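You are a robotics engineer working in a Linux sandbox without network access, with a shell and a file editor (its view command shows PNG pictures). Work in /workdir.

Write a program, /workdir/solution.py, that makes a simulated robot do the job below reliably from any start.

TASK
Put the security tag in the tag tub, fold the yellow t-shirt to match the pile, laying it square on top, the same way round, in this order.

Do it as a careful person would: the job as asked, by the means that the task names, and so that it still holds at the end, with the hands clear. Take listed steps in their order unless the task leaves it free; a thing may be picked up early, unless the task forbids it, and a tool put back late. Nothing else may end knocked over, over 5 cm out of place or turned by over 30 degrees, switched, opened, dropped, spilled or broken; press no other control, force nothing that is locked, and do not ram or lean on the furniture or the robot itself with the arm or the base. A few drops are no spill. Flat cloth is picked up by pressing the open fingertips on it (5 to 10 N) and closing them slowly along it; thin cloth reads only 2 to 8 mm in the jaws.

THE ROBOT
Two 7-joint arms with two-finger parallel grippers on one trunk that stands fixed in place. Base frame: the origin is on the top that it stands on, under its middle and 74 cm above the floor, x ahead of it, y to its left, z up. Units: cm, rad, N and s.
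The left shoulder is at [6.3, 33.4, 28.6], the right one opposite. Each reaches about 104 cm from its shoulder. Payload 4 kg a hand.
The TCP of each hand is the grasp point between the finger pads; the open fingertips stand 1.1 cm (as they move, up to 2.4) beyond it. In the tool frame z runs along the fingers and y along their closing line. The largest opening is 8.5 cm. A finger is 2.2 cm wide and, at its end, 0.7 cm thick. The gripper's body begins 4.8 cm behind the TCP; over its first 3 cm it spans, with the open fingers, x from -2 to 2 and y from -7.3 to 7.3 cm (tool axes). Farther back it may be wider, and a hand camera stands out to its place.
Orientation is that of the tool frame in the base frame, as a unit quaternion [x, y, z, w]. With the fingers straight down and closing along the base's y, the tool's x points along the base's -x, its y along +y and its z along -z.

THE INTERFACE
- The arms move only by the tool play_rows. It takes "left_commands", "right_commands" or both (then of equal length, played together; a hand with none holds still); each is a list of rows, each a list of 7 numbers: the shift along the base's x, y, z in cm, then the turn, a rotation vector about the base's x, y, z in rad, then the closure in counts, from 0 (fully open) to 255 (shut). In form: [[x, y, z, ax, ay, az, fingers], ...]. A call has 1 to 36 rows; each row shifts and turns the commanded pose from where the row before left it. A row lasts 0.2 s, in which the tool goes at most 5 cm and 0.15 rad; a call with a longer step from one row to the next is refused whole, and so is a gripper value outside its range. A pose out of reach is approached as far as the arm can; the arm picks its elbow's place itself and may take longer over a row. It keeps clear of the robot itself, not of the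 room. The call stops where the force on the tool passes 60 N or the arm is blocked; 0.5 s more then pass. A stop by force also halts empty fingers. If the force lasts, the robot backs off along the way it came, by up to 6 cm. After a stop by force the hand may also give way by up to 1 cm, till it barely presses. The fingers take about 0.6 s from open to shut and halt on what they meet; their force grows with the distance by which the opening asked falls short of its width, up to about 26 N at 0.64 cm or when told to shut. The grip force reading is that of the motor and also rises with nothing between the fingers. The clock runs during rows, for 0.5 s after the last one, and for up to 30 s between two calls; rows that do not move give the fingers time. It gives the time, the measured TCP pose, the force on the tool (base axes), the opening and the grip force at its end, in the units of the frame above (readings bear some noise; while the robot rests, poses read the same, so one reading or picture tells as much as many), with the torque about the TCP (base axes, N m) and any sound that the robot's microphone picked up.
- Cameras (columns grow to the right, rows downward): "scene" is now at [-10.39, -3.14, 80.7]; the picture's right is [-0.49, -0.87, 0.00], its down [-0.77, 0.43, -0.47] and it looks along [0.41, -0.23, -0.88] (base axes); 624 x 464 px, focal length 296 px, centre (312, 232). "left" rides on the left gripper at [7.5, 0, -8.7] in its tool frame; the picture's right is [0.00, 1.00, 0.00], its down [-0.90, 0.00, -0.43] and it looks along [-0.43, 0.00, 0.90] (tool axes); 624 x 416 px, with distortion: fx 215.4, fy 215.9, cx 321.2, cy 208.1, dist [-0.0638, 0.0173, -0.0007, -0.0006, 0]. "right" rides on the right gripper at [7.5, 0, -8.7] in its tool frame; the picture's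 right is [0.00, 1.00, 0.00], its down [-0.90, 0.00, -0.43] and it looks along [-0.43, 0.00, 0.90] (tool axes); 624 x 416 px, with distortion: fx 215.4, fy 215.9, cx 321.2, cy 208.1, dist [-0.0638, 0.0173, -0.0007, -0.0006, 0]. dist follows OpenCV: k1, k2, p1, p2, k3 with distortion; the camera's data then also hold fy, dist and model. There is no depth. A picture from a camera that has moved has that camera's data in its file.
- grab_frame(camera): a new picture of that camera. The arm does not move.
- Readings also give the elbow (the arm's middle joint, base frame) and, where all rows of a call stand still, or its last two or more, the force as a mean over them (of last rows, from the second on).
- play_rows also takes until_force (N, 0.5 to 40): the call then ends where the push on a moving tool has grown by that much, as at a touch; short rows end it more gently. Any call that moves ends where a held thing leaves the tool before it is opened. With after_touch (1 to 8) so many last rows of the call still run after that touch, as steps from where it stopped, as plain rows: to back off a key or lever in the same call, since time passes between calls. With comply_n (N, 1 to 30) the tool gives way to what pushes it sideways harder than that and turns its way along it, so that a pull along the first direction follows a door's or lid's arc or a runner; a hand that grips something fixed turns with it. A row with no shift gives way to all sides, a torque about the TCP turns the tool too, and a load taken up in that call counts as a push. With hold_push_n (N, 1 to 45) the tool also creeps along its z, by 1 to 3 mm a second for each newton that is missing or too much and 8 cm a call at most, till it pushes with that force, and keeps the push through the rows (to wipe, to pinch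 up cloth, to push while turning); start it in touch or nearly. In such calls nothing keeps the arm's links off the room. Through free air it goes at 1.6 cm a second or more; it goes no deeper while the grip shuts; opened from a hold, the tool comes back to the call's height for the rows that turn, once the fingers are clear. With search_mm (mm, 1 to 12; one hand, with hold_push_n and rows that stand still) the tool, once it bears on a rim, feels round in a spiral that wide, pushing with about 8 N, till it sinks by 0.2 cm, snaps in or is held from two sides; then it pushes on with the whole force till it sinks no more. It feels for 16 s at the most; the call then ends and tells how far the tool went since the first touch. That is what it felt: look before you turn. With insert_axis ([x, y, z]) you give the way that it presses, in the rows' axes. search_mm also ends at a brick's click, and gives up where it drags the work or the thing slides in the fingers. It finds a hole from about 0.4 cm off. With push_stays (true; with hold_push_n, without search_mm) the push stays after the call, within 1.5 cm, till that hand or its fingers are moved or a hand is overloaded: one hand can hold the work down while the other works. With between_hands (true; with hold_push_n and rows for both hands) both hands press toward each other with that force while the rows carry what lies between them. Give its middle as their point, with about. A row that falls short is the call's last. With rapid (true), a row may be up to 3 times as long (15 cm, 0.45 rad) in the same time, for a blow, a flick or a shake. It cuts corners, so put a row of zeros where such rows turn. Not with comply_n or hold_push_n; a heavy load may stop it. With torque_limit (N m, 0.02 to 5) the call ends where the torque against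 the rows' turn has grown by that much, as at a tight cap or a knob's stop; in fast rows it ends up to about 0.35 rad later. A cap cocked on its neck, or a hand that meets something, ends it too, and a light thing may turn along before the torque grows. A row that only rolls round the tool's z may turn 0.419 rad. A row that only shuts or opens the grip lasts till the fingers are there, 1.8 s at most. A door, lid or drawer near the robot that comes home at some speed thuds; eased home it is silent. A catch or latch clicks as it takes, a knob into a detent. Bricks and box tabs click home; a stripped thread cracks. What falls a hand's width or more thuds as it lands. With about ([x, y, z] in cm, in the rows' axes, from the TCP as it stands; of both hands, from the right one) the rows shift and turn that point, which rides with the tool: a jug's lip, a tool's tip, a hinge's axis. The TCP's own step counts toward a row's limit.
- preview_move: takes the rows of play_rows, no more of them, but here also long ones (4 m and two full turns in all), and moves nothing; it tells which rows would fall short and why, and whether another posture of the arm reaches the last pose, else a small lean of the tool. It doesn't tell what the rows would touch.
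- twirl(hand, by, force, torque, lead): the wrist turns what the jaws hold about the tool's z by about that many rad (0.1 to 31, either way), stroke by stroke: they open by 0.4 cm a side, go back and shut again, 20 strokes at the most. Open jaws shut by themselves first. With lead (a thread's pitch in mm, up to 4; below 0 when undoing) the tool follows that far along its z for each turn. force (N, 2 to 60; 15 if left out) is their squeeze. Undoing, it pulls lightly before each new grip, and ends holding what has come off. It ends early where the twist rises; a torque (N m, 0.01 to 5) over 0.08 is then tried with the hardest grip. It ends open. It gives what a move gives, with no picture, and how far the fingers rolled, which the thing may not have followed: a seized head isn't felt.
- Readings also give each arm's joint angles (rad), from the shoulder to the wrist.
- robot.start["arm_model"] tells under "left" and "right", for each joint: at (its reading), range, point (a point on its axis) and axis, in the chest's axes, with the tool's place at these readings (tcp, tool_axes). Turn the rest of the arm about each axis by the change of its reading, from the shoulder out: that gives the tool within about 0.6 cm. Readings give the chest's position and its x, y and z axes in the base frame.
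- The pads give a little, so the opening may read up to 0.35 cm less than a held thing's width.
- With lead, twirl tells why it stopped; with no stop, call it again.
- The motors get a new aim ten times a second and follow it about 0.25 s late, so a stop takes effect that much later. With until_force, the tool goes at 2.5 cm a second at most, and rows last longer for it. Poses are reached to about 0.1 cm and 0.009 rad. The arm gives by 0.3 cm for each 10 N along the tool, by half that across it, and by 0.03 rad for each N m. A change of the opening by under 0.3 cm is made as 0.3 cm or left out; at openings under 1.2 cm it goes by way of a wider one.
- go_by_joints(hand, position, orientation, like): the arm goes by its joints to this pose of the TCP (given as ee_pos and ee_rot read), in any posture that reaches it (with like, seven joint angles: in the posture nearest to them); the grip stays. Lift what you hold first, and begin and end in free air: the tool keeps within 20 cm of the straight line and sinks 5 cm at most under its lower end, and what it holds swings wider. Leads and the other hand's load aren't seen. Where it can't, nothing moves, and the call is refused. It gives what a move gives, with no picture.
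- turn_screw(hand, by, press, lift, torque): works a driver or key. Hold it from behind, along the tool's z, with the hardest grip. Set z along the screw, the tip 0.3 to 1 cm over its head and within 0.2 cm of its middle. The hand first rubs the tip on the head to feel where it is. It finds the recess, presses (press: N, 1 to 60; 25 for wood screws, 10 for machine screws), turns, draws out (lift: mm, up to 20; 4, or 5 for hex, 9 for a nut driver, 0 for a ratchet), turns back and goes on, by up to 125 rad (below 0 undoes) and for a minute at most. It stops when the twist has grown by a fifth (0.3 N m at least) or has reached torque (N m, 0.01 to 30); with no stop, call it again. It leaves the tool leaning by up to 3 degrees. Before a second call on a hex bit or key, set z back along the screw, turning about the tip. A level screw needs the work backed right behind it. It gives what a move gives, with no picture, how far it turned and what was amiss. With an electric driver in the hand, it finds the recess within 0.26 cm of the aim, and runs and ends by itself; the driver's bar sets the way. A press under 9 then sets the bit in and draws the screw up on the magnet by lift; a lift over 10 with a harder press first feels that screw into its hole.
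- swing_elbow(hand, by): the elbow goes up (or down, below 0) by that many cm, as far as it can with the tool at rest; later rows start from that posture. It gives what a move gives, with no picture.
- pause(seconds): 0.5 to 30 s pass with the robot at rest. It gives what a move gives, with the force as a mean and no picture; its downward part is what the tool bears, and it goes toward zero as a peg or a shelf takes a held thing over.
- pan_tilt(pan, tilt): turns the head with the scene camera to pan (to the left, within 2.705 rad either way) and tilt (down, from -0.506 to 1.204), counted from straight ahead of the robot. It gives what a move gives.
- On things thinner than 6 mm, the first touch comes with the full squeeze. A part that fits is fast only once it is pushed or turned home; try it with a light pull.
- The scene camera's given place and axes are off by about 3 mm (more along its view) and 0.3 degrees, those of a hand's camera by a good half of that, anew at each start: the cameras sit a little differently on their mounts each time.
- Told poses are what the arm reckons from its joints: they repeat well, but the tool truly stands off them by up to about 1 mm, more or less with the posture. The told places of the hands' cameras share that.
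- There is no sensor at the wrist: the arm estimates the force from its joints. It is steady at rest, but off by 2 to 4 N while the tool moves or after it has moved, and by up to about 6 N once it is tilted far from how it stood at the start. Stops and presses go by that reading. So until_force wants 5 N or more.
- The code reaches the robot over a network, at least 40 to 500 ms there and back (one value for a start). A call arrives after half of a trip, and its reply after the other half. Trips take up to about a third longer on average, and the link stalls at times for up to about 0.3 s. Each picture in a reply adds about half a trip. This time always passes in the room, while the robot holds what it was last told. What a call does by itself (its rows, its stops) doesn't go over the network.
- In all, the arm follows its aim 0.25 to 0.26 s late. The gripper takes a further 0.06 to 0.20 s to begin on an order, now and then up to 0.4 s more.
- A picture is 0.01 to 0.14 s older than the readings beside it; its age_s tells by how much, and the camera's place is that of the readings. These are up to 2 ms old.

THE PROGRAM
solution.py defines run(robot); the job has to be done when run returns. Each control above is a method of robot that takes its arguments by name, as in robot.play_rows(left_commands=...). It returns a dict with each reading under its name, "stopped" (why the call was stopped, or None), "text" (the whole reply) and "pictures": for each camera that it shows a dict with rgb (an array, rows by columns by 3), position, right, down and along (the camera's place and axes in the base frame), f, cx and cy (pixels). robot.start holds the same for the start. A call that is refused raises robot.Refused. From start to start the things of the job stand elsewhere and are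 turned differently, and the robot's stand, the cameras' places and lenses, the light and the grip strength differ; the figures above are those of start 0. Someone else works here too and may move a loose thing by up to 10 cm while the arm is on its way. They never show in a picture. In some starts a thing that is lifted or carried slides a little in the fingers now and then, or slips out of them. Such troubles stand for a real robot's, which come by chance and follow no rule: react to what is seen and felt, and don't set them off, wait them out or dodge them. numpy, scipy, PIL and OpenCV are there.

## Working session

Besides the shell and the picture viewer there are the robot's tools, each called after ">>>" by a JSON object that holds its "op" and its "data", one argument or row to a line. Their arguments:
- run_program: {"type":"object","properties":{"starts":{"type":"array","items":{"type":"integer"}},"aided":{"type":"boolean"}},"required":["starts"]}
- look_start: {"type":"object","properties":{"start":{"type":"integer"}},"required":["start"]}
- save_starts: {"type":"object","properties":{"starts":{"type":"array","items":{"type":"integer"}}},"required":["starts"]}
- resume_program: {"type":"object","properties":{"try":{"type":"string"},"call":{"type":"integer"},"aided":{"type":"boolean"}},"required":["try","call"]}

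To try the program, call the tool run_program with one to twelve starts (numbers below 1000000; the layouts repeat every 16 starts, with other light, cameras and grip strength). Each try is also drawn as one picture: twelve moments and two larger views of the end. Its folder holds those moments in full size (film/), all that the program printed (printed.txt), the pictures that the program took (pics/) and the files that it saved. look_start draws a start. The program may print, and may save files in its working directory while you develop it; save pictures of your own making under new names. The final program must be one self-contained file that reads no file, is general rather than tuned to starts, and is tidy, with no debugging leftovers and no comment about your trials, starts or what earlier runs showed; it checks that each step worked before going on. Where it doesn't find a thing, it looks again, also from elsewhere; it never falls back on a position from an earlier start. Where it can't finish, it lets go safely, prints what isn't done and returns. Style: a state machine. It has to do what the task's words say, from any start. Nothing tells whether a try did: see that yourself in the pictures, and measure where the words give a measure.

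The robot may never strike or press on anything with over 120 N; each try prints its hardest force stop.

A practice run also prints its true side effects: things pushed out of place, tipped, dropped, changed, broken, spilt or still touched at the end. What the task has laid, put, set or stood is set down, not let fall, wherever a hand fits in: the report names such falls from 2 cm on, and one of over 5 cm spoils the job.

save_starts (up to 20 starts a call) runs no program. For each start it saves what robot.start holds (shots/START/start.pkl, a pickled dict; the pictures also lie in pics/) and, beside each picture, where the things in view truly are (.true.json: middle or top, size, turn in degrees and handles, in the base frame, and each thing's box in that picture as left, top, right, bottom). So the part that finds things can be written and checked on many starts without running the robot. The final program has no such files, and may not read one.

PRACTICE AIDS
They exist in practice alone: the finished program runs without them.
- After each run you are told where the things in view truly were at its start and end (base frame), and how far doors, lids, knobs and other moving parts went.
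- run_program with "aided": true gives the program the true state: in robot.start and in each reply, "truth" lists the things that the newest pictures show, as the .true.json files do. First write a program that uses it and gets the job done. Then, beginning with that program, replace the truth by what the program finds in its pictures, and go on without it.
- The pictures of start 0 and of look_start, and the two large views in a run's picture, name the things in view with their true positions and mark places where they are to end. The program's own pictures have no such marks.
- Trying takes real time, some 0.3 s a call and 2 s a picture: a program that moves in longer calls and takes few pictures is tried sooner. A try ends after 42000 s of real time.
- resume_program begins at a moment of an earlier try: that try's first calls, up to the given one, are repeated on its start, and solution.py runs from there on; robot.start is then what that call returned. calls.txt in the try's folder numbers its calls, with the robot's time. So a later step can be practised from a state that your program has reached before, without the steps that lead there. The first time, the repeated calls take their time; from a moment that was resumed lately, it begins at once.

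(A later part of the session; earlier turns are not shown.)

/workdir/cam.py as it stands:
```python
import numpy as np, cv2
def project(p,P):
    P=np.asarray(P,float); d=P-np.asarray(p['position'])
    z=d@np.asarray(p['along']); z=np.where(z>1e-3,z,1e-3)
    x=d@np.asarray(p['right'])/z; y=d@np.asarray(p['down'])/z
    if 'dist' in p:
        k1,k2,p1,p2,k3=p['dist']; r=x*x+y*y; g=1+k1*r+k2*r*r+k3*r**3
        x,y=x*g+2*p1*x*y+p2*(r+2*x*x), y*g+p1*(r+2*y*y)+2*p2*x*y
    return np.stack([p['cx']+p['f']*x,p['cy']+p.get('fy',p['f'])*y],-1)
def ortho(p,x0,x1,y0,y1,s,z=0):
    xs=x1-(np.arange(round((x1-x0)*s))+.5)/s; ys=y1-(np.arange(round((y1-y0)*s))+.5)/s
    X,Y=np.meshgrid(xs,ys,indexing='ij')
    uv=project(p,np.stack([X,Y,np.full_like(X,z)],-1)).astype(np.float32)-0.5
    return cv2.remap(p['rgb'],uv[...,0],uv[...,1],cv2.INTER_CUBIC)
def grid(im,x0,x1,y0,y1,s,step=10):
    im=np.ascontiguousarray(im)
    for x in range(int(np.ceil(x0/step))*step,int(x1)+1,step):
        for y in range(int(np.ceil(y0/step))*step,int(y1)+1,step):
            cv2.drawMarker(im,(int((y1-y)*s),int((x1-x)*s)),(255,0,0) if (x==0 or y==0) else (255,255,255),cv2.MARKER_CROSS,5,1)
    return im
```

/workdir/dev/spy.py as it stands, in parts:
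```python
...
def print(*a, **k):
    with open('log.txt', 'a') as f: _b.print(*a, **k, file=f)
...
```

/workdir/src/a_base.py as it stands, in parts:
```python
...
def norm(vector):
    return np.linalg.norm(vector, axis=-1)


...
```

View /workdir/v/m.png

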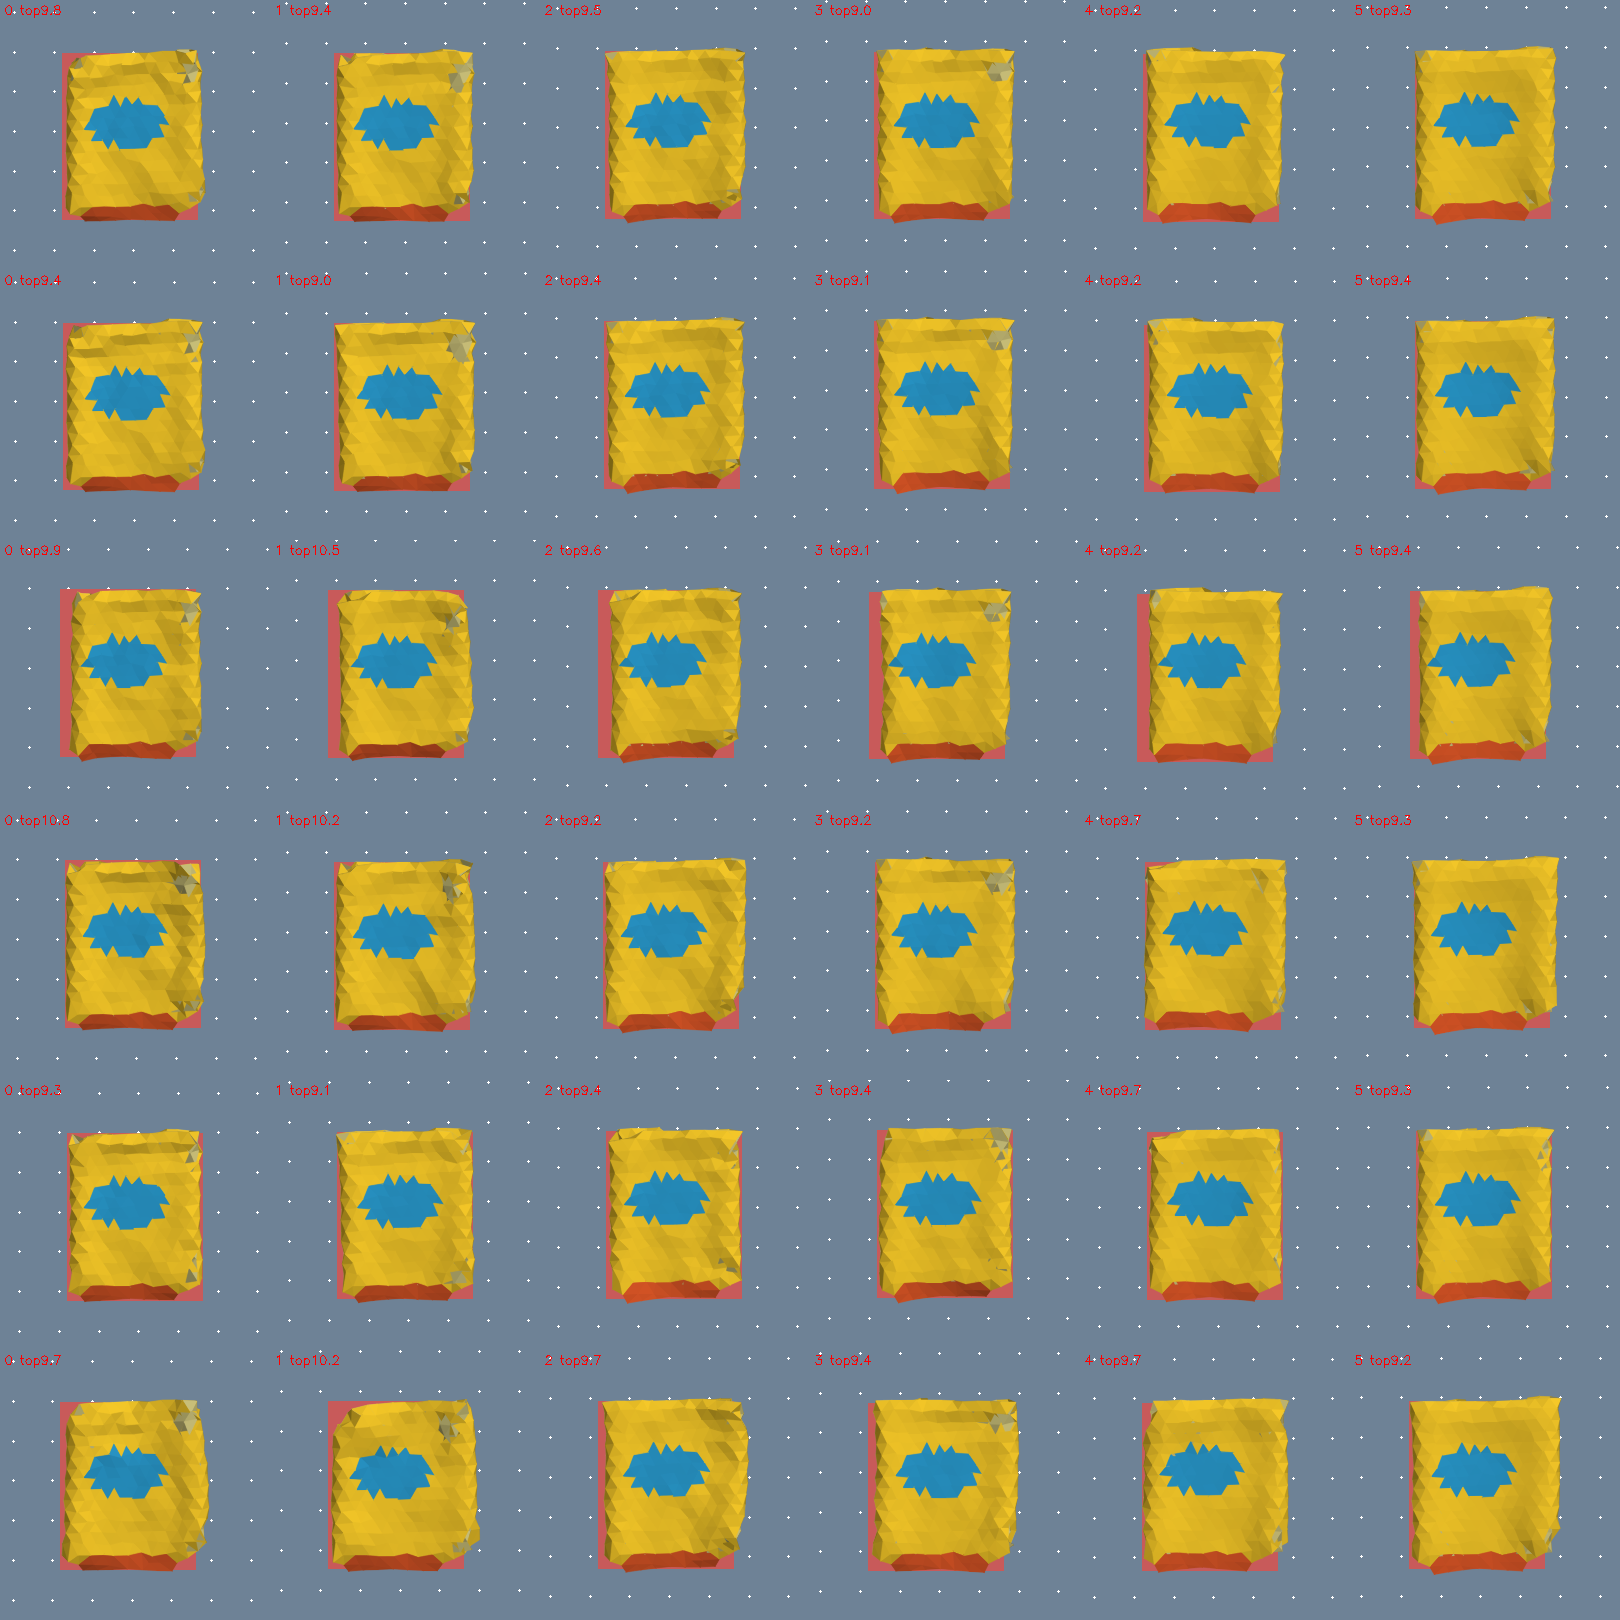

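```bash
cd /workdir; for s in 1 5 7 10 12 2; do echo "--- $s"; awk '/== lay_flat/{c++} c==1&&/== fold_sides/{d=1} c==1{print; if(d&&/shirt/){exit}}' runs/015_start$s/log.txt | cut -c1-250 | grep -v pile; done; echo; for s in 1 5 2; do echo "--- $s"; grep -A200 '== fetch_pile' runs/015_start$s/log.txt | awk '/== take_shoulders/{exit} {print}' | cut -c1-130| grep -v shirt; done
```

```text
--- 1
== lay_flat
#36 t=105.1 real=140   l [41.0,14.2,44.0] 90 [0,0] F1 w0.29 q[0.7,0.2,0.3,1.1,-0.1,1.8,1.2] n20 r [40.9,-13.4,44.0] 270 [0,0] F1 w0.32 q[0.0,0.3,-0.7,1.1,0.2,1.8,0.9] n20
      shirt hem [[41.1, -15.5, 44.1], [41.2, 15.9, 44.6]] slv [[39.6, 17.1, 12.6], [40.9, -15.1, 10.1]] neck [40.2, 1.4, 3.6] top 46.1 open 0.16
#37 t=111.9 real=192   l [12.1,14.2,2.1] 90 [-22,0] F2 w0.29 q[0.8,0.6,-0.0,2.5,-0.6,0.5,1.3] n30 r [11.9,-13.5,2.0] 270 [-20,0] F2 w0.32 q[0.4,0.6,-0.6,2.4,0.2,0.4,0.5] n30
      shirt hem [[12.1, -15.5, 2.1], [12.4, 15.9, 2.6]] slv [[26.4, 15.8, 1.1], [29.7, -16.9, 1.2]] neck [36.8, 1.2, 0.3] top 4.1 open 0.59
#38 t=114.0 real=64   l [12.0,14.5,10.9] 90 [-22,0] F1 w2.72 q[0.9,0.3,0.1,2.4,-0.4,0.8,1.1] n7 r [11.9,-13.7,10.8] 270 [-20,0] F1 w2.72 q[0.1,0.4,-0.9,2.4,-0.0,0.7,0.6] n7
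      shirt hem [[13.3, -15.6, 2.5], [14.9, 15.7, 2.4]] slv [[26.4, 15.8, 1.1], [29.7, -16.9, 1.2]] neck [36.8, 1.2, 0.3] top 4.1 open 0.59
#39 t=119.4 real=28   l [40.0,58.0,28.1] 195 [0,0] F2 w2.72 q[-0.0,0.4,0.9,1.5,-0.3,1.4,0.7] n23 r [39.8,-58.1,28.1] 165 [0,0] F1 w2.72 q[-0.7,0.3,-0.1,1.5,0.0,1.3,0.4] n23
      shirt hem [[13.2, -15.6, 2.5], [14.9, 15.7, 2.4]] slv [[26.4, 15.8, 1.1], [29.7, -16.9, 1.2]] neck [36.8, 1.2, 0.3] top 4.1 open 0.59
== fold_sides
#40 t=None real=3 grab_frame scene
#41 t=123.8 real=11   l [27.6,18.1,15.1] 180 [0,0] F1 w3.91 q[1.2,0.1,0.6,2.3,-0.1,0.8,-0.5] n16 r [26.8,-17.0,15.1] 180 [0,0] F1 w4.01 q[0.2,0.1,-0.5,2.2,0.1,0.8,-0.7] n16
#42 t=127.5 real=142   l [27.7,18.1,0.4] 180 [0,0] F7 w0.55 q[0.8,0.5,0.2,2.5,-0.6,0.2,0.1] n13 r [26.9,-16.8,0.3] 180 [0,0] F7 w0.68 q[0.5,0.5,-0.1,2.4,0.4,0.2,-1.1] n13
      shirt hem [[13.2, -15.7, 2.5], [14.9, 15.7, 2.4]] slv [[26.1, 17.2, 0.3], [29.1, -17.0, 2.7]] neck [36.1, 1.1, 1.3] top 4.1 open 0.59
--- 5
== lay_flat
#34 t=100.6 real=155   l [40.4,23.9,43.9] 90 [0,0] F3 w0.32 q[0.6,0.1,0.5,1.2,-0.1,1.8,1.4] n20 r [40.4,-3.9,44.0] 270 [0,0] F2 w0.35 q[0.2,0.5,-1.0,0.9,0.4,1.9,0.6] n20
      shirt hem [[40.5, -5.8, 44.0], [40.7, 25.7, 44.6]] slv [[41.8, 30.1, 10.8], [39.3, -7.0, 10.1]] neck [39.5, 10.5, 3.5] top 45.9 open 0.16
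#35 t=107.3 real=239   l [11.4,23.9,1.9] 90 [-30,10] F3 w0.32 q[0.8,0.7,0.2,2.5,-0.5,0.6,1.5] n30 r [11.3,-3.8,2.0] 270 [-20,0] F2 w0.35 q[0.5,0.8,-0.8,2.2,0.4,0.5,0.1] n30
      shirt hem [[11.5, -5.8, 2.0], [11.9, 25.6, 2.6]] slv [[30.4, 30.5, 0.1], [31.7, -6.5, 2.1]] neck [36.6, 10.7, 0.5] top 3.7 open 0.59
#36 t=109.5 real=78   l [11.4,24.2,10.8] 90 [-30,10] F4 w2.67 q[0.9,0.3,0.4,2.4,-0.3,1.0,1.3] n7 r [11.4,-4.1,10.8] 270 [-20,0] F1 w2.73 q[0.3,0.6,-1.0,2.1,0.2,0.8,0.1] n7
      shirt hem [[11.5, -5.7, 2.7], [13.1, 25.5, 3.1]] slv [[30.4, 30.5, 0.1], [31.7, -6.5, 2.1]] neck [36.6, 10.7, 0.5] top 4.2 open 0.59
#37 t=115.1 real=37   l [40.0,57.9,27.9] 195 [0,0] F2 w2.67 q[0.1,0.4,1.1,1.6,-0.4,1.4,0.7] n23 r [39.9,-58.0,28.0] 165 [0,0] F2 w2.73 q[-0.9,0.3,-0.4,1.5,0.1,1.3,0.3] n23
      shirt hem [[11.5, -5.7, 2.7], [13.0, 25.5, 3.1]] slv [[30.4, 30.5, 0.1], [31.7, -6.5, 2.1]] neck [36.6, 10.7, 0.5] top 4.2 open 0.59
== fold_sides
#38 t=None real=2 grab_frame scene
#39 t=120.1 real=12   l [29.5,29.9,14.9] 180 [-4,0] F2 w4.08 q[1.1,0.1,1.1,2.3,-0.2,0.9,0.1] n19 r [29.5,-7.9,15.1] 180 [0,0] F2 w3.92 q[0.3,0.3,-0.7,2.0,0.3,0.9,-1.1] n19
#40 t=123.9 real=145   l [29.5,29.9,0.3] 180 [-4,0] F2 w0.68 q[0.4,0.6,0.4,2.5,-0.8,0.3,0.8] n13 r [29.6,-7.7,0.4] 180 [0,0] F9 w0.57 q[0.5,0.6,-0.4,2.2,0.6,0.4,-1.4] n13
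      shirt hem [[11.4, -5.7, 2.7], [13.0, 25.5, 3.1]] slv [[30.7, 30.1, 0.3], [31.6, -7.6, 1.1]] neck [35.3, 10.8, 0.2] top 4.2 open 0.6
--- 7
== lay_flat
#34 t=101.7 real=146   l [44.2,23.6,44.0] 90 [0,0] F2 w0.32 q[0.8,0.2,0.8,1.1,-0.2,1.8,1.5] n20 r [44.1,-3.7,44.1] 270 [0,0] F1 w0.32 q[0.6,0.5,-0.1,0.7,0.1,1.9,0.9] n20
      shirt hem [[44.3, -5.7, 44.4], [44.9, 25.6, 44.1]] slv [[38.5, 29.1, 13.4], [42.2, -5.9, 11.1]] neck [43.0, 11.2, 4.5] top 46.0 open 0.15
#35 t=108.4 real=188   l [15.2,23.6,2.0] 90 [-26,4] F2 w0.32 q[0.8,0.6,0.4,2.5,-0.6,0.7,1.8] n30 r [15.1,-3.7,2.1] 270 [-20,0] F1 w0.32 q[0.7,0.6,-0.3,2.1,-0.2,0.6,0.8] n30
      shirt hem [[15.4, -5.8, 2.4], [16.0, 25.5, 1.9]] slv [[29.7, 28.9, 0.1], [32.1, -6.3, 0.4]] neck [38.8, 12.1, 0.2] top 3.9 open 0.58
#36 t=110.5 real=89   l [15.3,23.8,10.9] 90 [-26,4] F3 w2.71 q[0.9,0.3,0.6,2.4,-0.3,1.0,1.5] n7 r [15.2,-3.9,11.0] 270 [-20,0] F2 w2.76 q[0.7,0.4,-0.3,2.1,-0.2,0.8,0.7] n7
      shirt hem [[16.9, -5.3, 3.6], [16.8, 25.4, 3.1]] slv [[29.7, 28.9, 0.1], [32.1, -6.3, 0.4]] neck [38.8, 12.1, 0.2] top 4.5 open 0.58
#37 t=116.1 real=32   l [40.2,58.0,28.1] 195 [0,0] F1 w2.71 q[0.2,0.5,1.3,1.6,-0.5,1.5,0.9] n23 r [40.2,-58.0,28.2] 165 [0,0] F2 w2.76 q[-0.3,0.3,0.5,1.5,-0.1,1.3,0.5] n23
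      shirt hem [[16.9, -5.2, 3.6], [16.8, 25.4, 3.1]] slv [[29.7, 28.9, 0.1], [32.1, -6.3, 0.4]] neck [38.8, 12.1, 0.2] top 4.5 open 0.58
== fold_sides
#38 t=None real=2 grab_frame scene
#39 t=121.0 real=12   l [30.8,28.1,15.1] 180 [-2,0] F3 w3.91 q[1.4,0.3,1.6,2.3,-0.4,0.9,0.4] n19 r [31.0,-5.6,15.2] 180 [0,0] F1 w3.96 q[0.9,0.3,0.1,2.0,-0.0,0.9,-0.8] n19
#40 t=127.1 real=14 go_by_joints  l [30.6,28.2,15.0] 180 [-2,0] F2 w3.91 q[-0.2,0.1,-0.5,2.2,0.1,0.8,-0.3]
#41 t=131.2 real=161   l [30.6,28.1,0.3] 180 [-2,0] F4 w0.44 q[0.1,0.5,-0.2,2.4,0.4,0.2,-0.6] n13 r [31.1,-5.4,0.4] 180 [0,0] F5 w0.39 q[0.9,0.6,0.0,2.1,-0.1,0.4,-0.8] n13
      shirt hem [[16.8, -5.1, 3.6], [16.8, 25.6, 3.1]] slv [[30.3, 28.1, 0.1], [32.2, -5.5, 0.2]] neck [38.9, 12.0, 0.2] top 4.5 open 0.59
--- 10
== lay_flat
#31 t=81.3 real=122   l [44.0,-8.9,44.2] 90 [4,-10] F3 w0.4 q[0.9,0.6,0.2,0.6,-0.2,1.8,0.8] n20 r [43.9,-35.8,44.1] 270 [0,0] F1 w0.44 q[0.1,0.2,0.2,1.2,-0.0,1.8,1.7] n20
      shirt hem [[44.0, -38.5, 44.5], [44.1, -7.2, 44.1]] slv [[40.7, -4.4, 14.6], [43.4, -41.4, 11.8]] neck [42.7, -21.7, 3.6] top 46.3 open 0.15
#32 t=87.9 real=174   l [15.0,-8.9,2.2] 90 [-20,0] F2 w0.4 q[1.2,0.8,0.1,1.8,-0.5,0.8,0.8] n30 r [14.8,-35.9,2.2] 270 [-32,0] F2 w0.44 q[0.0,0.7,0.2,2.5,-0.1,0.6,1.8] n30
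      shirt hem [[15.0, -38.5, 2.5], [15.2, -7.2, 2.3]] slv [[28.3, -1.6, 1.0], [33.1, -39.9, 3.3]] neck [40.8, -21.2, 0.8] top 4.0 open 0.63
#33 t=90.1 real=49   l [15.0,-8.7,11.0] 90 [-20,0] F2 w2.72 q[1.2,0.6,0.1,1.7,-0.4,1.0,0.7] n7 r [14.9,-36.2,11.0] 270 [-32,0] F1 w2.72 q[0.1,0.3,0.3,2.4,0.0,1.0,1.7] n7
      shirt hem [[15.1, -38.4, 2.6], [16.1, -7.6, 2.9]] slv [[28.3, -1.6, 1.0], [33.1, -39.9, 3.3]] neck [40.8, -21.2, 0.8] top 4.2 open 0.63
#34 t=96.6 real=20   l [40.1,57.9,28.2] 195 [0,0] F3 w2.72 q[-0.0,0.3,0.9,1.6,-0.3,1.4,0.6] n26 r [39.9,-57.9,28.2] 165 [0,0] F1 w2.72 q[-0.1,0.3,0.8,1.6,-0.2,1.4,0.6] n26
      shirt hem [[15.1, -38.4, 2.6], [16.2, -7.6, 2.8]] slv [[28.3, -1.6, 1.0], [33.1, -39.9, 3.3]] neck [40.8, -21.2, 0.8] top 4.2 open 0.63
== fold_sides
#35 t=None real=2 grab_frame scene
fold_sides: the shirt is not to be seen
--- 12
== lay_flat
#34 t=95.1 real=123   l [44.2,21.1,43.9] 90 [0,0] F2 w0.4 q[0.9,0.3,0.9,1.1,-0.2,1.8,1.5] n20 r [44.0,-6.1,44.1] 270 [0,0] F1 w0.45 q[0.6,0.4,-0.1,0.8,0.0,1.9,0.9] n20
      shirt hem [[44.6, -8.3, 44.7], [44.3, 22.2, 43.8]] slv [[40.1, 26.7, 13.1], [43.9, -8.3, 10.1]] neck [43.4, 8.3, 3.4] top 45.9 open 0.15
#35 t=101.7 real=170   l [15.2,21.1,2.0] 90 [-24,4] F2 w0.4 q[1.0,0.6,0.6,2.5,-0.7,0.7,1.8] n30 r [15.0,-6.1,2.1] 270 [-20,0] F2 w0.45 q[0.7,0.6,-0.2,2.2,-0.3,0.6,0.9] n30
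      shirt hem [[15.6, -8.5, 2.6], [15.2, 22.3, 1.9]] slv [[29.2, 27.4, 0.2], [34.0, -7.0, 1.7]] neck [40.6, 8.2, 0.5] top 3.8 open 0.64
#36 t=103.8 real=100   l [15.2,21.3,10.8] 90 [-24,4] F1 w2.67 q[1.2,0.3,0.8,2.4,-0.4,1.0,1.5] n7 r [15.0,-6.3,11.0] 270 [-20,0] F3 w2.67 q[0.7,0.4,-0.2,2.1,-0.3,0.8,0.8] n7
      shirt hem [[15.3, -8.5, 2.3], [16.1, 22.0, 3.1]] slv [[29.2, 27.4, 0.2], [34.0, -7.0, 1.7]] neck [40.6, 8.2, 0.5] top 4.5 open 0.64
#37 t=109.2 real=15   l [40.1,57.9,28.0] 195 [0,0] F2 w2.67 q[0.2,0.5,1.4,1.6,-0.5,1.5,0.9] n23 r [40.0,-58.0,28.1] 165 [0,0] F2 w2.67 q[-0.2,0.3,0.6,1.5,-0.2,1.3,0.6] n23
== fold_sides
#38 t=None real=2 grab_frame scene
#39 t=113.2 real=8   l [30.5,27.6,15.0] 180 [-2,0] F2 w4.08 q[1.4,0.5,1.7,2.3,-0.6,1.0,0.6] n15 r [32.1,-10.2,15.2] 180 [0,0] F3 w4.05 q[0.9,0.3,0.2,2.0,-0.1,0.8,-0.7] n15
#40 t=119.6 real=13 go_by_joints  l [30.4,27.7,15.0] 180 [-2,0] F3 w4.08 q[-0.2,0.1,-0.5,2.2,0.1,0.8,-0.3]
#41 t=124.1 real=187   l [30.4,27.6,0.3] 180 [-2,0] F9 w0.33 q[0.1,0.6,-0.2,2.5,0.5,0.2,-0.7] n13 r [32.2,-10.1,0.4] 180 [0,0] F6 w0.35 q[0.8,0.6,0.1,2.2,-0.2,0.3,-0.5] n13
      shirt hem [[15.2, -8.6, 2.2], [16.4, 21.8, 3.2]] slv [[28.3, 27.6, 0.2], [34.0, -8.7, 0.8]] neck [39.6, 7.9, 1.0] top 4.5 open 0.62
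--- 2
== lay_flat
#34 t=96.3 real=150   l [26.1,12.0,44.0] 90 [0,0] F1 w0.4 q[0.5,-0.0,-0.2,1.4,-0.0,1.8,0.8] n20 r [26.1,-15.7,44.1] 270 [0,0] F1 w0.32 q[0.6,-0.1,-0.1,1.4,-0.0,1.8,0.9] n20
      shirt hem [[25.9, 13.9, 44.2], [25.1, -17.3, 44.7]] slv [[31.2, -21.4, 14.0], [28.3, 12.4, 11.7]] neck [27.0, -2.7, 4.2] top 45.7 open 0.17
#35 t=103.1 real=184   l [55.0,12.0,2.0] 90 [20,0] F2 w0.4 q[0.6,0.7,0.1,1.9,0.4,0.2,0.7] n30 r [55.1,-15.6,2.1] 270 [20,0] F3 w0.32 q[0.5,0.7,0.2,2.0,0.2,0.2,0.9] n30
      shirt hem [[54.9, 13.8, 2.1], [54.0, -17.2, 2.4]] slv [[40.2, -20.5, 0.8], [39.9, 11.6, 0.5]] neck [32.7, -4.0, 0.2] top 4.1 open 0.56
#36 t=105.3 real=101   l [55.1,12.3,10.9] 90 [20,0] F2 w2.72 q[0.5,0.5,0.0,1.8,0.3,0.5,0.8] n7 r [55.1,-15.9,10.9] 270 [20,0] F3 w2.72 q[0.5,0.5,0.1,1.9,0.2,0.4,1.0] n7
      shirt hem [[52.5, 13.6, 0.2], [51.6, -17.1, 0.7]] slv [[40.2, -20.5, 0.8], [39.9, 11.6, 0.5]] neck [32.7, -4.0, 0.2] top 4.4 open 0.56
#37 t=109.5 real=18   l [40.1,58.0,28.1] 195 [0,0] F3 w2.72 q[-0.3,0.3,0.5,1.5,-0.1,1.3,0.5] n17 r [40.1,-57.9,28.1] 165 [0,0] F2 w2.72 q[-0.2,0.3,0.6,1.6,-0.2,1.3,0.6] n17
== fold_sides
#38 t=None real=2 grab_frame scene
#39 t=113.3 real=9   l [41.5,11.5,15.1] 180 [0,0] F2 w4.12 q[0.7,0.4,0.2,1.8,-0.1,0.9,-0.5] n12 r [39.8,-20.7,15.1] 180 [0,0] F1 w4.03 q[0.6,0.3,0.3,2.0,-0.1,0.9,-0.2] n12
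#40 t=121.7 real=443   l [41.7,11.3,0.6] 180 [0,-1] F11 w0.29 q[0.6,0.7,0.1,2.0,-0.2,0.5,-0.4] n13 r [39.9,-20.6,0.3] 180 [0,0] F4 w0.52 q[0.5,0.6,0.2,2.2,-0.3,0.4,-0.1] n13
      shirt hem [[52.4, 13.7, 0.2], [51.7, -17.2, 0.7]] slv [[40.2, -20.6, 1.1], [40.3, 12.8, 0.1]] neck [31.4, -3.8, 0.2] top 4.3 open 0.55

--- 1
== fetch_pile
#51 t=151.9 real=7   l [16.0,60.0,28.8] 235 [-9,-12] F1 w2.72 q[-0.3,0.3,1.2,1.7,-0.1,1.6,0.5] n11
#52 t=None real=2 grab_frame left
#53 t=158.8 real=14   l [-4.5,56.9,15.2] 344 [6,-2] F1 w6.0 q[-1.0,0.4,1.4,2.2,-0.5,1.0,-0.2] n25
#54 t=160.6 real=4   l [-3.5,56.6,0.2] 344 [6,-2] F1 w6.0 q[-1.4,0.7,0.9,2.4,-1.1,0.7,0.4] n4
#55 t=164.9 real=30   l [20.2,50.0,1.0] 344 [2,-10] F9 w6.16 q[-0.4,0.7,0.9,2.5,-1.1,0.7,-0.6] n18
      pile [31.3, 43.3]152 [31.5, 43.6]153 [30.0, 43.6]150
#56 t=165.9 real=5   l [16.6,50.9,4.5] 344 [2,-12] F1 w6.0 q[-0.5,0.6,1.0,2.4,-0.8,0.8,-0.7] n5 ERR10.7
      TEXT stopped in row 2 (left hand): the held thing left the tool; the commanded pose is now the measured one left joints allo
      pile [31.0, 43.4]152 [31.3, 43.6]153 [29.7, 43.6]150
fetch_pile: stopped in row 2 (left hand): the held thing left the tool; the commanded pose is now the measured one
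#57 t=169.1 real=7   l [16.5,51.0,9.5] 344 [2,-12] F2 w5.0 q[-0.3,0.5,1.2,2.4,-0.6,0.9,-0.9] n5 r [39.8,-58.1,33.0] 165 [0,0] F3 w
#58 t=175.7 real=14   l [39.9,58.0,27.9] 195 [0,0] F0 w5.0 q[-0.2,0.3,0.6,1.6,-0.2,1.3,0.6] n26 r [39.8,-58.0,28.0] 165 [0,0] F1 w
== fetch_pile
#59 t=179.3 real=7   l [15.7,60.0,28.6] 235 [-9,-12] F1 w5.0 q[-0.5,0.2,0.9,1.7,-0.1,1.5,0.4] n11
#60 t=None real=2 grab_frame left
#61 t=182.5 real=5   l [38.9,48.0,34.9] 205 [-9,-4] F0 w5.0 q[0.0,0.3,0.6,1.4,-0.1,1.7,0.2] n11
#62 t=None real=2 grab_frame left
#63 t=184.9 real=4   l [40.0,58.0,28.0] 195 [0,0] F1 w5.0 q[-0.2,0.3,0.7,1.6,-0.2,1.3,0.6] n3
--- 5
== fetch_pile
#49 t=148.6 real=7   l [18.3,59.3,28.6] 235 [-8,-12] F2 w2.67 q[-0.1,0.3,1.3,1.7,-0.2,1.6,0.5] n11
#50 t=None real=2 grab_frame left
#51 t=153.3 real=10   l [-2.6,54.4,15.2] 171 [6,-4] F2 w5.99 q[-1.0,0.2,1.2,2.3,-0.3,1.0,2.6] n17
#52 t=155.2 real=4   l [-1.5,54.3,0.2] 171 [6,-4] F2 w5.99 q[-1.7,0.6,0.4,2.5,-0.9,0.4,3.1] n4
#53 t=159.1 real=25   l [19.7,50.8,0.9] 171 [4,-10] F7 w6.16 q[-0.9,0.6,0.3,2.5,-0.8,0.4,2.1] n16
      pile [31.7, 47.2]164 [31.7, 48.3]165 [30.9, 47.7]163
#54 t=160.8 real=5   l [15.3,51.5,14.9] 171 [4,-12] F2 w5.99 q[-0.7,0.1,0.6,2.3,-0.2,1.0,1.7] n5
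      pile [31.6, 47.2]164 [31.6, 48.3]165 [30.8, 47.7]163
#55 t=164.6 real=8   l [33.1,62.7,15.1] 261 [-1,-6] F2 w5.99 q[-0.3,0.6,0.9,1.8,-0.5,1.2,-0.1] n15
#56 t=166.3 real=5   l [33.0,61.8,0.0] 261 [-1,-6] F1 w5.99 q[-0.4,0.8,0.7,2.0,-0.8,0.8,0.2] n4
#57 t=169.3 real=14   l [31.3,52.3,0.0] 261 [-1,-6] F2 w5.99 q[-0.2,0.7,0.7,2.2,-0.9,0.6,0.2] n8
      pile [31.9, 41.4]172 [31.7, 42.5]173 [31.0, 42.5]171
#58 t=171.2 real=4   l [32.1,56.7,14.9] 261 [-1,-6] F2 w5.99 q[-0.1,0.5,1.0,2.0,-0.5,1.1,-0.1] n5
#59 t=173.6 real=4   l [35.9,45.6,29.4] 203 [-9,-4] F2 w5.99 q[0.2,0.2,0.7,1.7,-0.1,1.5,0.2] n8
#60 t=None real=2 grab_frame left
#61 t=176.3 real=4   l [39.9,58.0,27.9] 195 [0,0] F2 w5.99 q[-0.1,0.3,0.8,1.6,-0.2,1.4,0.6] n4
--- 2
== fetch_pile
#49 t=146.6 real=5   r [30.6,-56.9,29.4] 136 [-7,7] F2 w2.65 q[-0.1,0.3,0.8,1.6,-0.2,1.5,0.2] n4
#50 t=None real=2 grab_frame right
#51 t=149.0 real=5   r [22.8,-65.6,15.2] 76 [2,6] F2 w6.05 q[-0.4,0.5,1.0,1.9,-0.5,1.1,-0.1] n8
#52 t=150.4 real=3   r [23.1,-64.7,0.2] 76 [1,6] F1 w6.05 q[-0.6,0.8,0.8,2.1,-0.9,0.8,0.2] n4
#53 t=153.0 real=16   r [26.3,-51.7,0.2] 76 [1,6] F2 w6.05 q[-0.4,0.6,0.7,2.4,-1.0,0.6,0.1] n10
      pile [28.0, -41.1]-11 [28.1, -42.5]-10 [28.6, -42.4]-12
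#54 t=154.8 real=6   r [25.2,-56.0,15.1] 76 [2,6] F3 w6.05 q[-0.1,0.3,1.1,2.1,-0.4,1.0,-0.4] n5
#55 t=157.8 real=6   r [34.5,-45.2,29.6] 157 [-9,4] F1 w6.05 q[0.2,0.2,0.7,1.7,-0.1,1.5,0.1] n12
#56 t=None real=2 grab_frame right
#57 t=160.5 real=5   r [40.1,-58.0,28.1] 165 [0,0] F2 w6.05 q[-0.1,0.3,0.8,1.6,-0.2,1.4,0.6] n5
```

```bash
cd /workdir; cat dev/mock.py; python - <<'E'
import json,glob
for s in range(16):
    T=json.load(open(glob.glob(f'shots/{s}/**/*scene*.true.json',recursive=True)[0])); T=T if isinstance(T,list) else T.get('things',T)
    print(s,[(t['name'][:9],[round(v) for v in t['centre'][:2]],t.get('yaw')) for t in T if 'centre' in t and ('folded' not in t['name'] or t['centre'][2]>4) and any(k in t['name'] for k in('shirt','tub','tag'))])
E
```

```text
import sys, pickle, json, glob, numpy as np, os
from scipy.spatial.transform import Rotation as Rot
sys.path.insert(0,'/workdir')
import solution as S
class Mock:
    class Refused(Exception): pass
    def __init__(s, k):
        s.start = pickle.load(open(f'/workdir/shots/{k}/start.pkl','rb'))
        s.st = dict(s.start); s.t = 0; s.wound = {h: S.Arms(s).yaw(h) for h in S.HANDS}
    def rep(s): return {**s.st, 't': round(s.t,1), 'stopped': None, 'text': ''}
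    def play_rows(s, left_commands=None, right_commands=None, **kw):
        n = len(left_commands or right_commands); assert 1 <= n <= 36
        worst = 99; notes = set()
        for i in range(n):
            for h, rows in (('left', left_commands), ('right', right_commands)):
                if not rows: continue
                assert len(rows) == n
                r = rows[i]; assert np.linalg.norm(r[:3]) <= 5.0001 and np.linalg.norm(r[3:6]) <= .15, r
                s.st[h+'_ee_pos'] = list(np.array(s.st[h+'_ee_pos'])+r[:3])
                s.st[h+'_ee_rot'] = (Rot.from_rotvec(r[3:6])*Rot.from_quat(s.st[h+'_ee_rot'])).as_quat()
                s.st[h+'_grip_width'] = (2.0 if 'tag' in getattr(s, 'spy').state else 0.3) if r[6] > 230 else 5
                yaw, lean = S.yaw_and_lean(Rot.from_quat(s.st[h+'_ee_rot'])); tip = np.array(s.st[h+'_ee_pos'])+2.4*S.finger_axis(lean)
                s.wound[h] += S.wrap(yaw-s.wound[h]); d = s.wound[h]-S.middle_yaw(h, tip, lean)
                q = list(s.st[h+'_joint angles']); q[6] = -S.SIDE[h]*np.radians(d); s.st[h+'_joint angles'] = q
                if abs(d) > 128: notes.add(f'YAW {h} {round(d/10)*10}')
                if np.hypot(*lean) > 50: notes.add(f'LEAN {h} {round(np.hypot(*lean)/10)*10}')
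                st = S.strain(h, tip, lean[None])[0]
                if st > 1.5: notes.add(f'STRAIN {h} {round(st/2)*2}')
            def balls(h):
                R = Rot.from_quat(s.st[h+'_ee_rot']); p = np.array(s.st[h+'_ee_pos'])
                B = np.array([[0,0,0,2.5],[0,3.5,-6,3],[0,-3.5,-6,3],[0,0,-11,4.5],[7.5,0,-9,2.5],[-6,0,-10,2],[0,0,-18,4.7],[5.5,0,-18,3.5],[0,0,-25,4.7],[0,0,-31,5.5]])
                return p+R.apply(B[:,:3]), B[:,3]
            (a, ra), (c, rc) = balls('left'), balls('right')
            worst = min(worst, (np.linalg.norm(a[:,None]-c[None],axis=2)-ra[:,None]-rc[None]).min())
        if worst < 1.5: notes.add(f'CLEARANCE {worst:.1f}')
        if notes: S.print('   NOTE', s.spy.state, *sorted(notes))
        for h in ('left','right'): s.st[h+'_ee_pos'] = np.round(s.st[h+'_ee_pos'],3).tolist()
        s.t += n*.2+.5
        return s.rep()
    def go_by_joints(s, **k): return s.rep()
    def grab_frame(s, camera):
        return {**s.rep(), 'pictures': {camera: s.start['pictures']['scene']}}
    def pan_tilt(s, **k): return s.rep()
    def pause(s, seconds): s.t += seconds; return s.rep()

if __name__ == '__main__':
    os.chdir('/workdir'); import t_see; os.makedirs('/tmp/mock', exist_ok=True); os.chdir('/tmp/mock')
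    S.tub_holds_tag = lambda v: v.eye[2] < 999 and S.JOB.tries['place_tag'] > 0
    S.find_pile = lambda v: S.Box(S.JOB.pile.centre.copy(), PY, 0.3) if S.JOB.pile else S.Box(np.array(PC), PY, 0.3)
    ji = S.Job.__init__
    def jh(self, r): ji(self, r); S.JOB = self
    S.Job.__init__ = jh
    S.find_tag = lambda v, w=None: S.Box(np.array(G['tag']['centre'][:2]), G['tag']['yaw'], 0.3)
    S.find_tub = lambda v: S.Box(np.array(TUB[k][:2]), TUB[k][2], 0.3)
    S.front_edge = lambda v, y: 62 if k in (2,3,4,9,11,14) else 42
    from t_see import truth_of
    TUB = {0:(27.6,-39.1,2),1:(22.4,-28.5,173),2:(19.3,26.7,119),3:(17.8,21,15),4:(19.9,19.1,-90),5:(10.1,-19.1,90),6:(10.1,-19.1,90),7:(15.1,-19.1,90),8:(10.1,-19.1,90),9:(19.9,19.1,-90),10:(24.7,-52.8,-5),11:(19.9,19.1,-90)}
    PILE = {0:(27,25,174),1:(9.9,51.8,166),2:(25.8,-51.8,-14),3:(22,-51,0),4:(11.6,-57.5,2),5:(14,52,170),6:(17.3,52,178),7:(22,63,193),8:(18,57,180),9:(25,-58,18),10:(25.7,10.6,177),11:(9,-52,-4),12:(25.3,58.6,180),13:(6.2,59,180),14:(28.7,-44.5,0),15:(13,58,180)}
    init = S.Spy.__init__
    def hook(self, robot): init(self, robot); robot.spy = self
    S.Spy.__init__ = hook
    for k in map(int, sys.argv[1:]):
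        open('log.txt','w').close()
        G = truth_of(sum((json.load(open(f))['things'] for f in glob.glob(f'/workdir/shots/{k}/pics/*.true.json')), [])); PC, PY = PILE[k][:2], PILE[k][2]
        if k not in TUB: TUB[k] = (*G['tub']['centre'][:2], G['tub']['yaw']) if 'tub' in G else (10.1,-19.1,90)
        m = Mock(k); S.run(m)
        L = open('log.txt').read().split('\n'); os.system(f'cp log.txt log{k}.txt')
        print('=====', k, 't', round(m.t), ' '.join(l[3:] for l in L if l.startswith('== ')))
        crash = False
        for i, l in enumerate(L):
            crash |= l.startswith('CRASH')
            if crash: print(l)
            elif l.startswith('   NOTE'): print(l, '|', next((x for x in L[i:] if x.startswith('#')), '')[:150])
0 [('security ', [40, -47], 13.0), ('yellow t-', [17, -12], None), ('tag tub', [28, -39], 2.0)]
1 [('security ', [22, -16], 68.0), ('yellow t-', [19, 20], None), ('tag tub', [22, -28], 173.0)]
2 [('security ', [2, 23], -79.0), ('yellow t-', [26, -11], None), ('tag tub', [19, 27], 119.0)]
3 [('security ', [5, 13], -14.0), ('yellow t-', [18, -10], None), ('tag tub', [18, 21], 15.0)]
4 [('security ', [1, 11], 146.0), ('yellow t-', [19, -13], None), ('tag tub', [20, 19], -90.0)]
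5 [('security ', [26, -16], 156.0), ('yellow t-', [18, 14], None), ('tag tub', [10, -19], 90.0)]
6 [('security ', [27, -7], -71.0), ('yellow t-', [12, 16], None), ('tag tub', [10, -19], 90.0), ('folded ye', [17, 52], 88.0)]
7 [('security ', [31, -24], 162.0), ('yellow t-', [22, 8], None)]
8 [('security ', [34, -12], 76.0), ('yellow t-', [17, 14], None), ('tag tub', [10, -19], 90.0)]
9 [('security ', [4, 21], -131.0), ('yellow t-', [14, -13], None), ('tag tub', [20, 19], -90.0)]
10 [('security ', [36, -48], -69.0), ('yellow t-', [25, -25], None), ('tag tub', [25, -53], -5.0), ('folded ye', [26, 11], 87.0)]
11 [('security ', [3, 20], -150.0), ('yellow t-', [21, -10], None), ('tag tub', [20, 19], -90.0)]
12 [('security ', [33, -29], 70.0), ('yellow t-', [24, 5], None)]
13 [('security ', [32, -20], -60.0), ('yellow t-', [20, 8], None)]
14 [('security ', [12, 16], 179.0), ('yellow t-', [19, -6], None), ('tag tub', [25, 24], -90.0)]
15 [('security ', [39, -15], -66.0), ('yellow t-', [18, 11], None), ('tag tub', [28, -18], -168.0)]
```

```bash
cd /workdir; python - <<'E'
import re,glob,numpy as np
R=[]
for f in glob.glob('runs/*/log.txt')+glob.glob('runs/*/printed.txt'):
    for l in open(f):
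        m=re.search(r'hem (\[\[.*?\]\]) slv (\[\[.*?\]\]) neck (\[.*?\]) top (\S+) open (\S+)',l)
        if m:
            h,s,n=(np.array(eval(m[i])) for i in (1,2,3)); R.append((float(m[5]),round(float(np.linalg.norm(h.mean(0)-n)),1),round(float(np.linalg.norm(h[0]-h[1])),1),round(float(np.linalg.norm(s[0]-s[1])),1),m[4],f[5:16]))
R=sorted(set(R),reverse=True); print(*R[:8],sep='\n'); print(sorted([r[1] for r in R])[-30:])
E
python stage.py 015 take_hem:0 4 400 30 0.5
```

```text
(0.85, 38.9, 28.8, 37.4, '3.1', '010_start46')
(0.83, 36.4, 31.1, 34.4, '4.0', '010_start62')
(0.83, 36.1, 28.6, 31.3, '3.2', '010_start12')
(0.82, 36.0, 28.5, 34.3, '3.2', '010_start46')
(0.82, 35.9, 28.5, 34.0, '3.6', '010_start46')
(0.81, 37.3, 28.3, 34.1, '3.2', '010_start78')
(0.81, 36.9, 28.9, 34.4, '3.9', '010_start62')
(0.81, 34.0, 28.4, 31.3, '3.2', '010_start12')
[40.8, 40.8, 40.9, 40.9, 40.9, 41.0, 41.0, 41.0, 41.0, 41.0, 41.0, 41.0, 41.0, 41.1, 41.1, 41.1, 41.1, 41.1, 41.1, 41.2, 41.2, 41.2, 41.2, 41.2, 41.2, 41.3, 41.3, 41.3, 41.3, 42.0]
```

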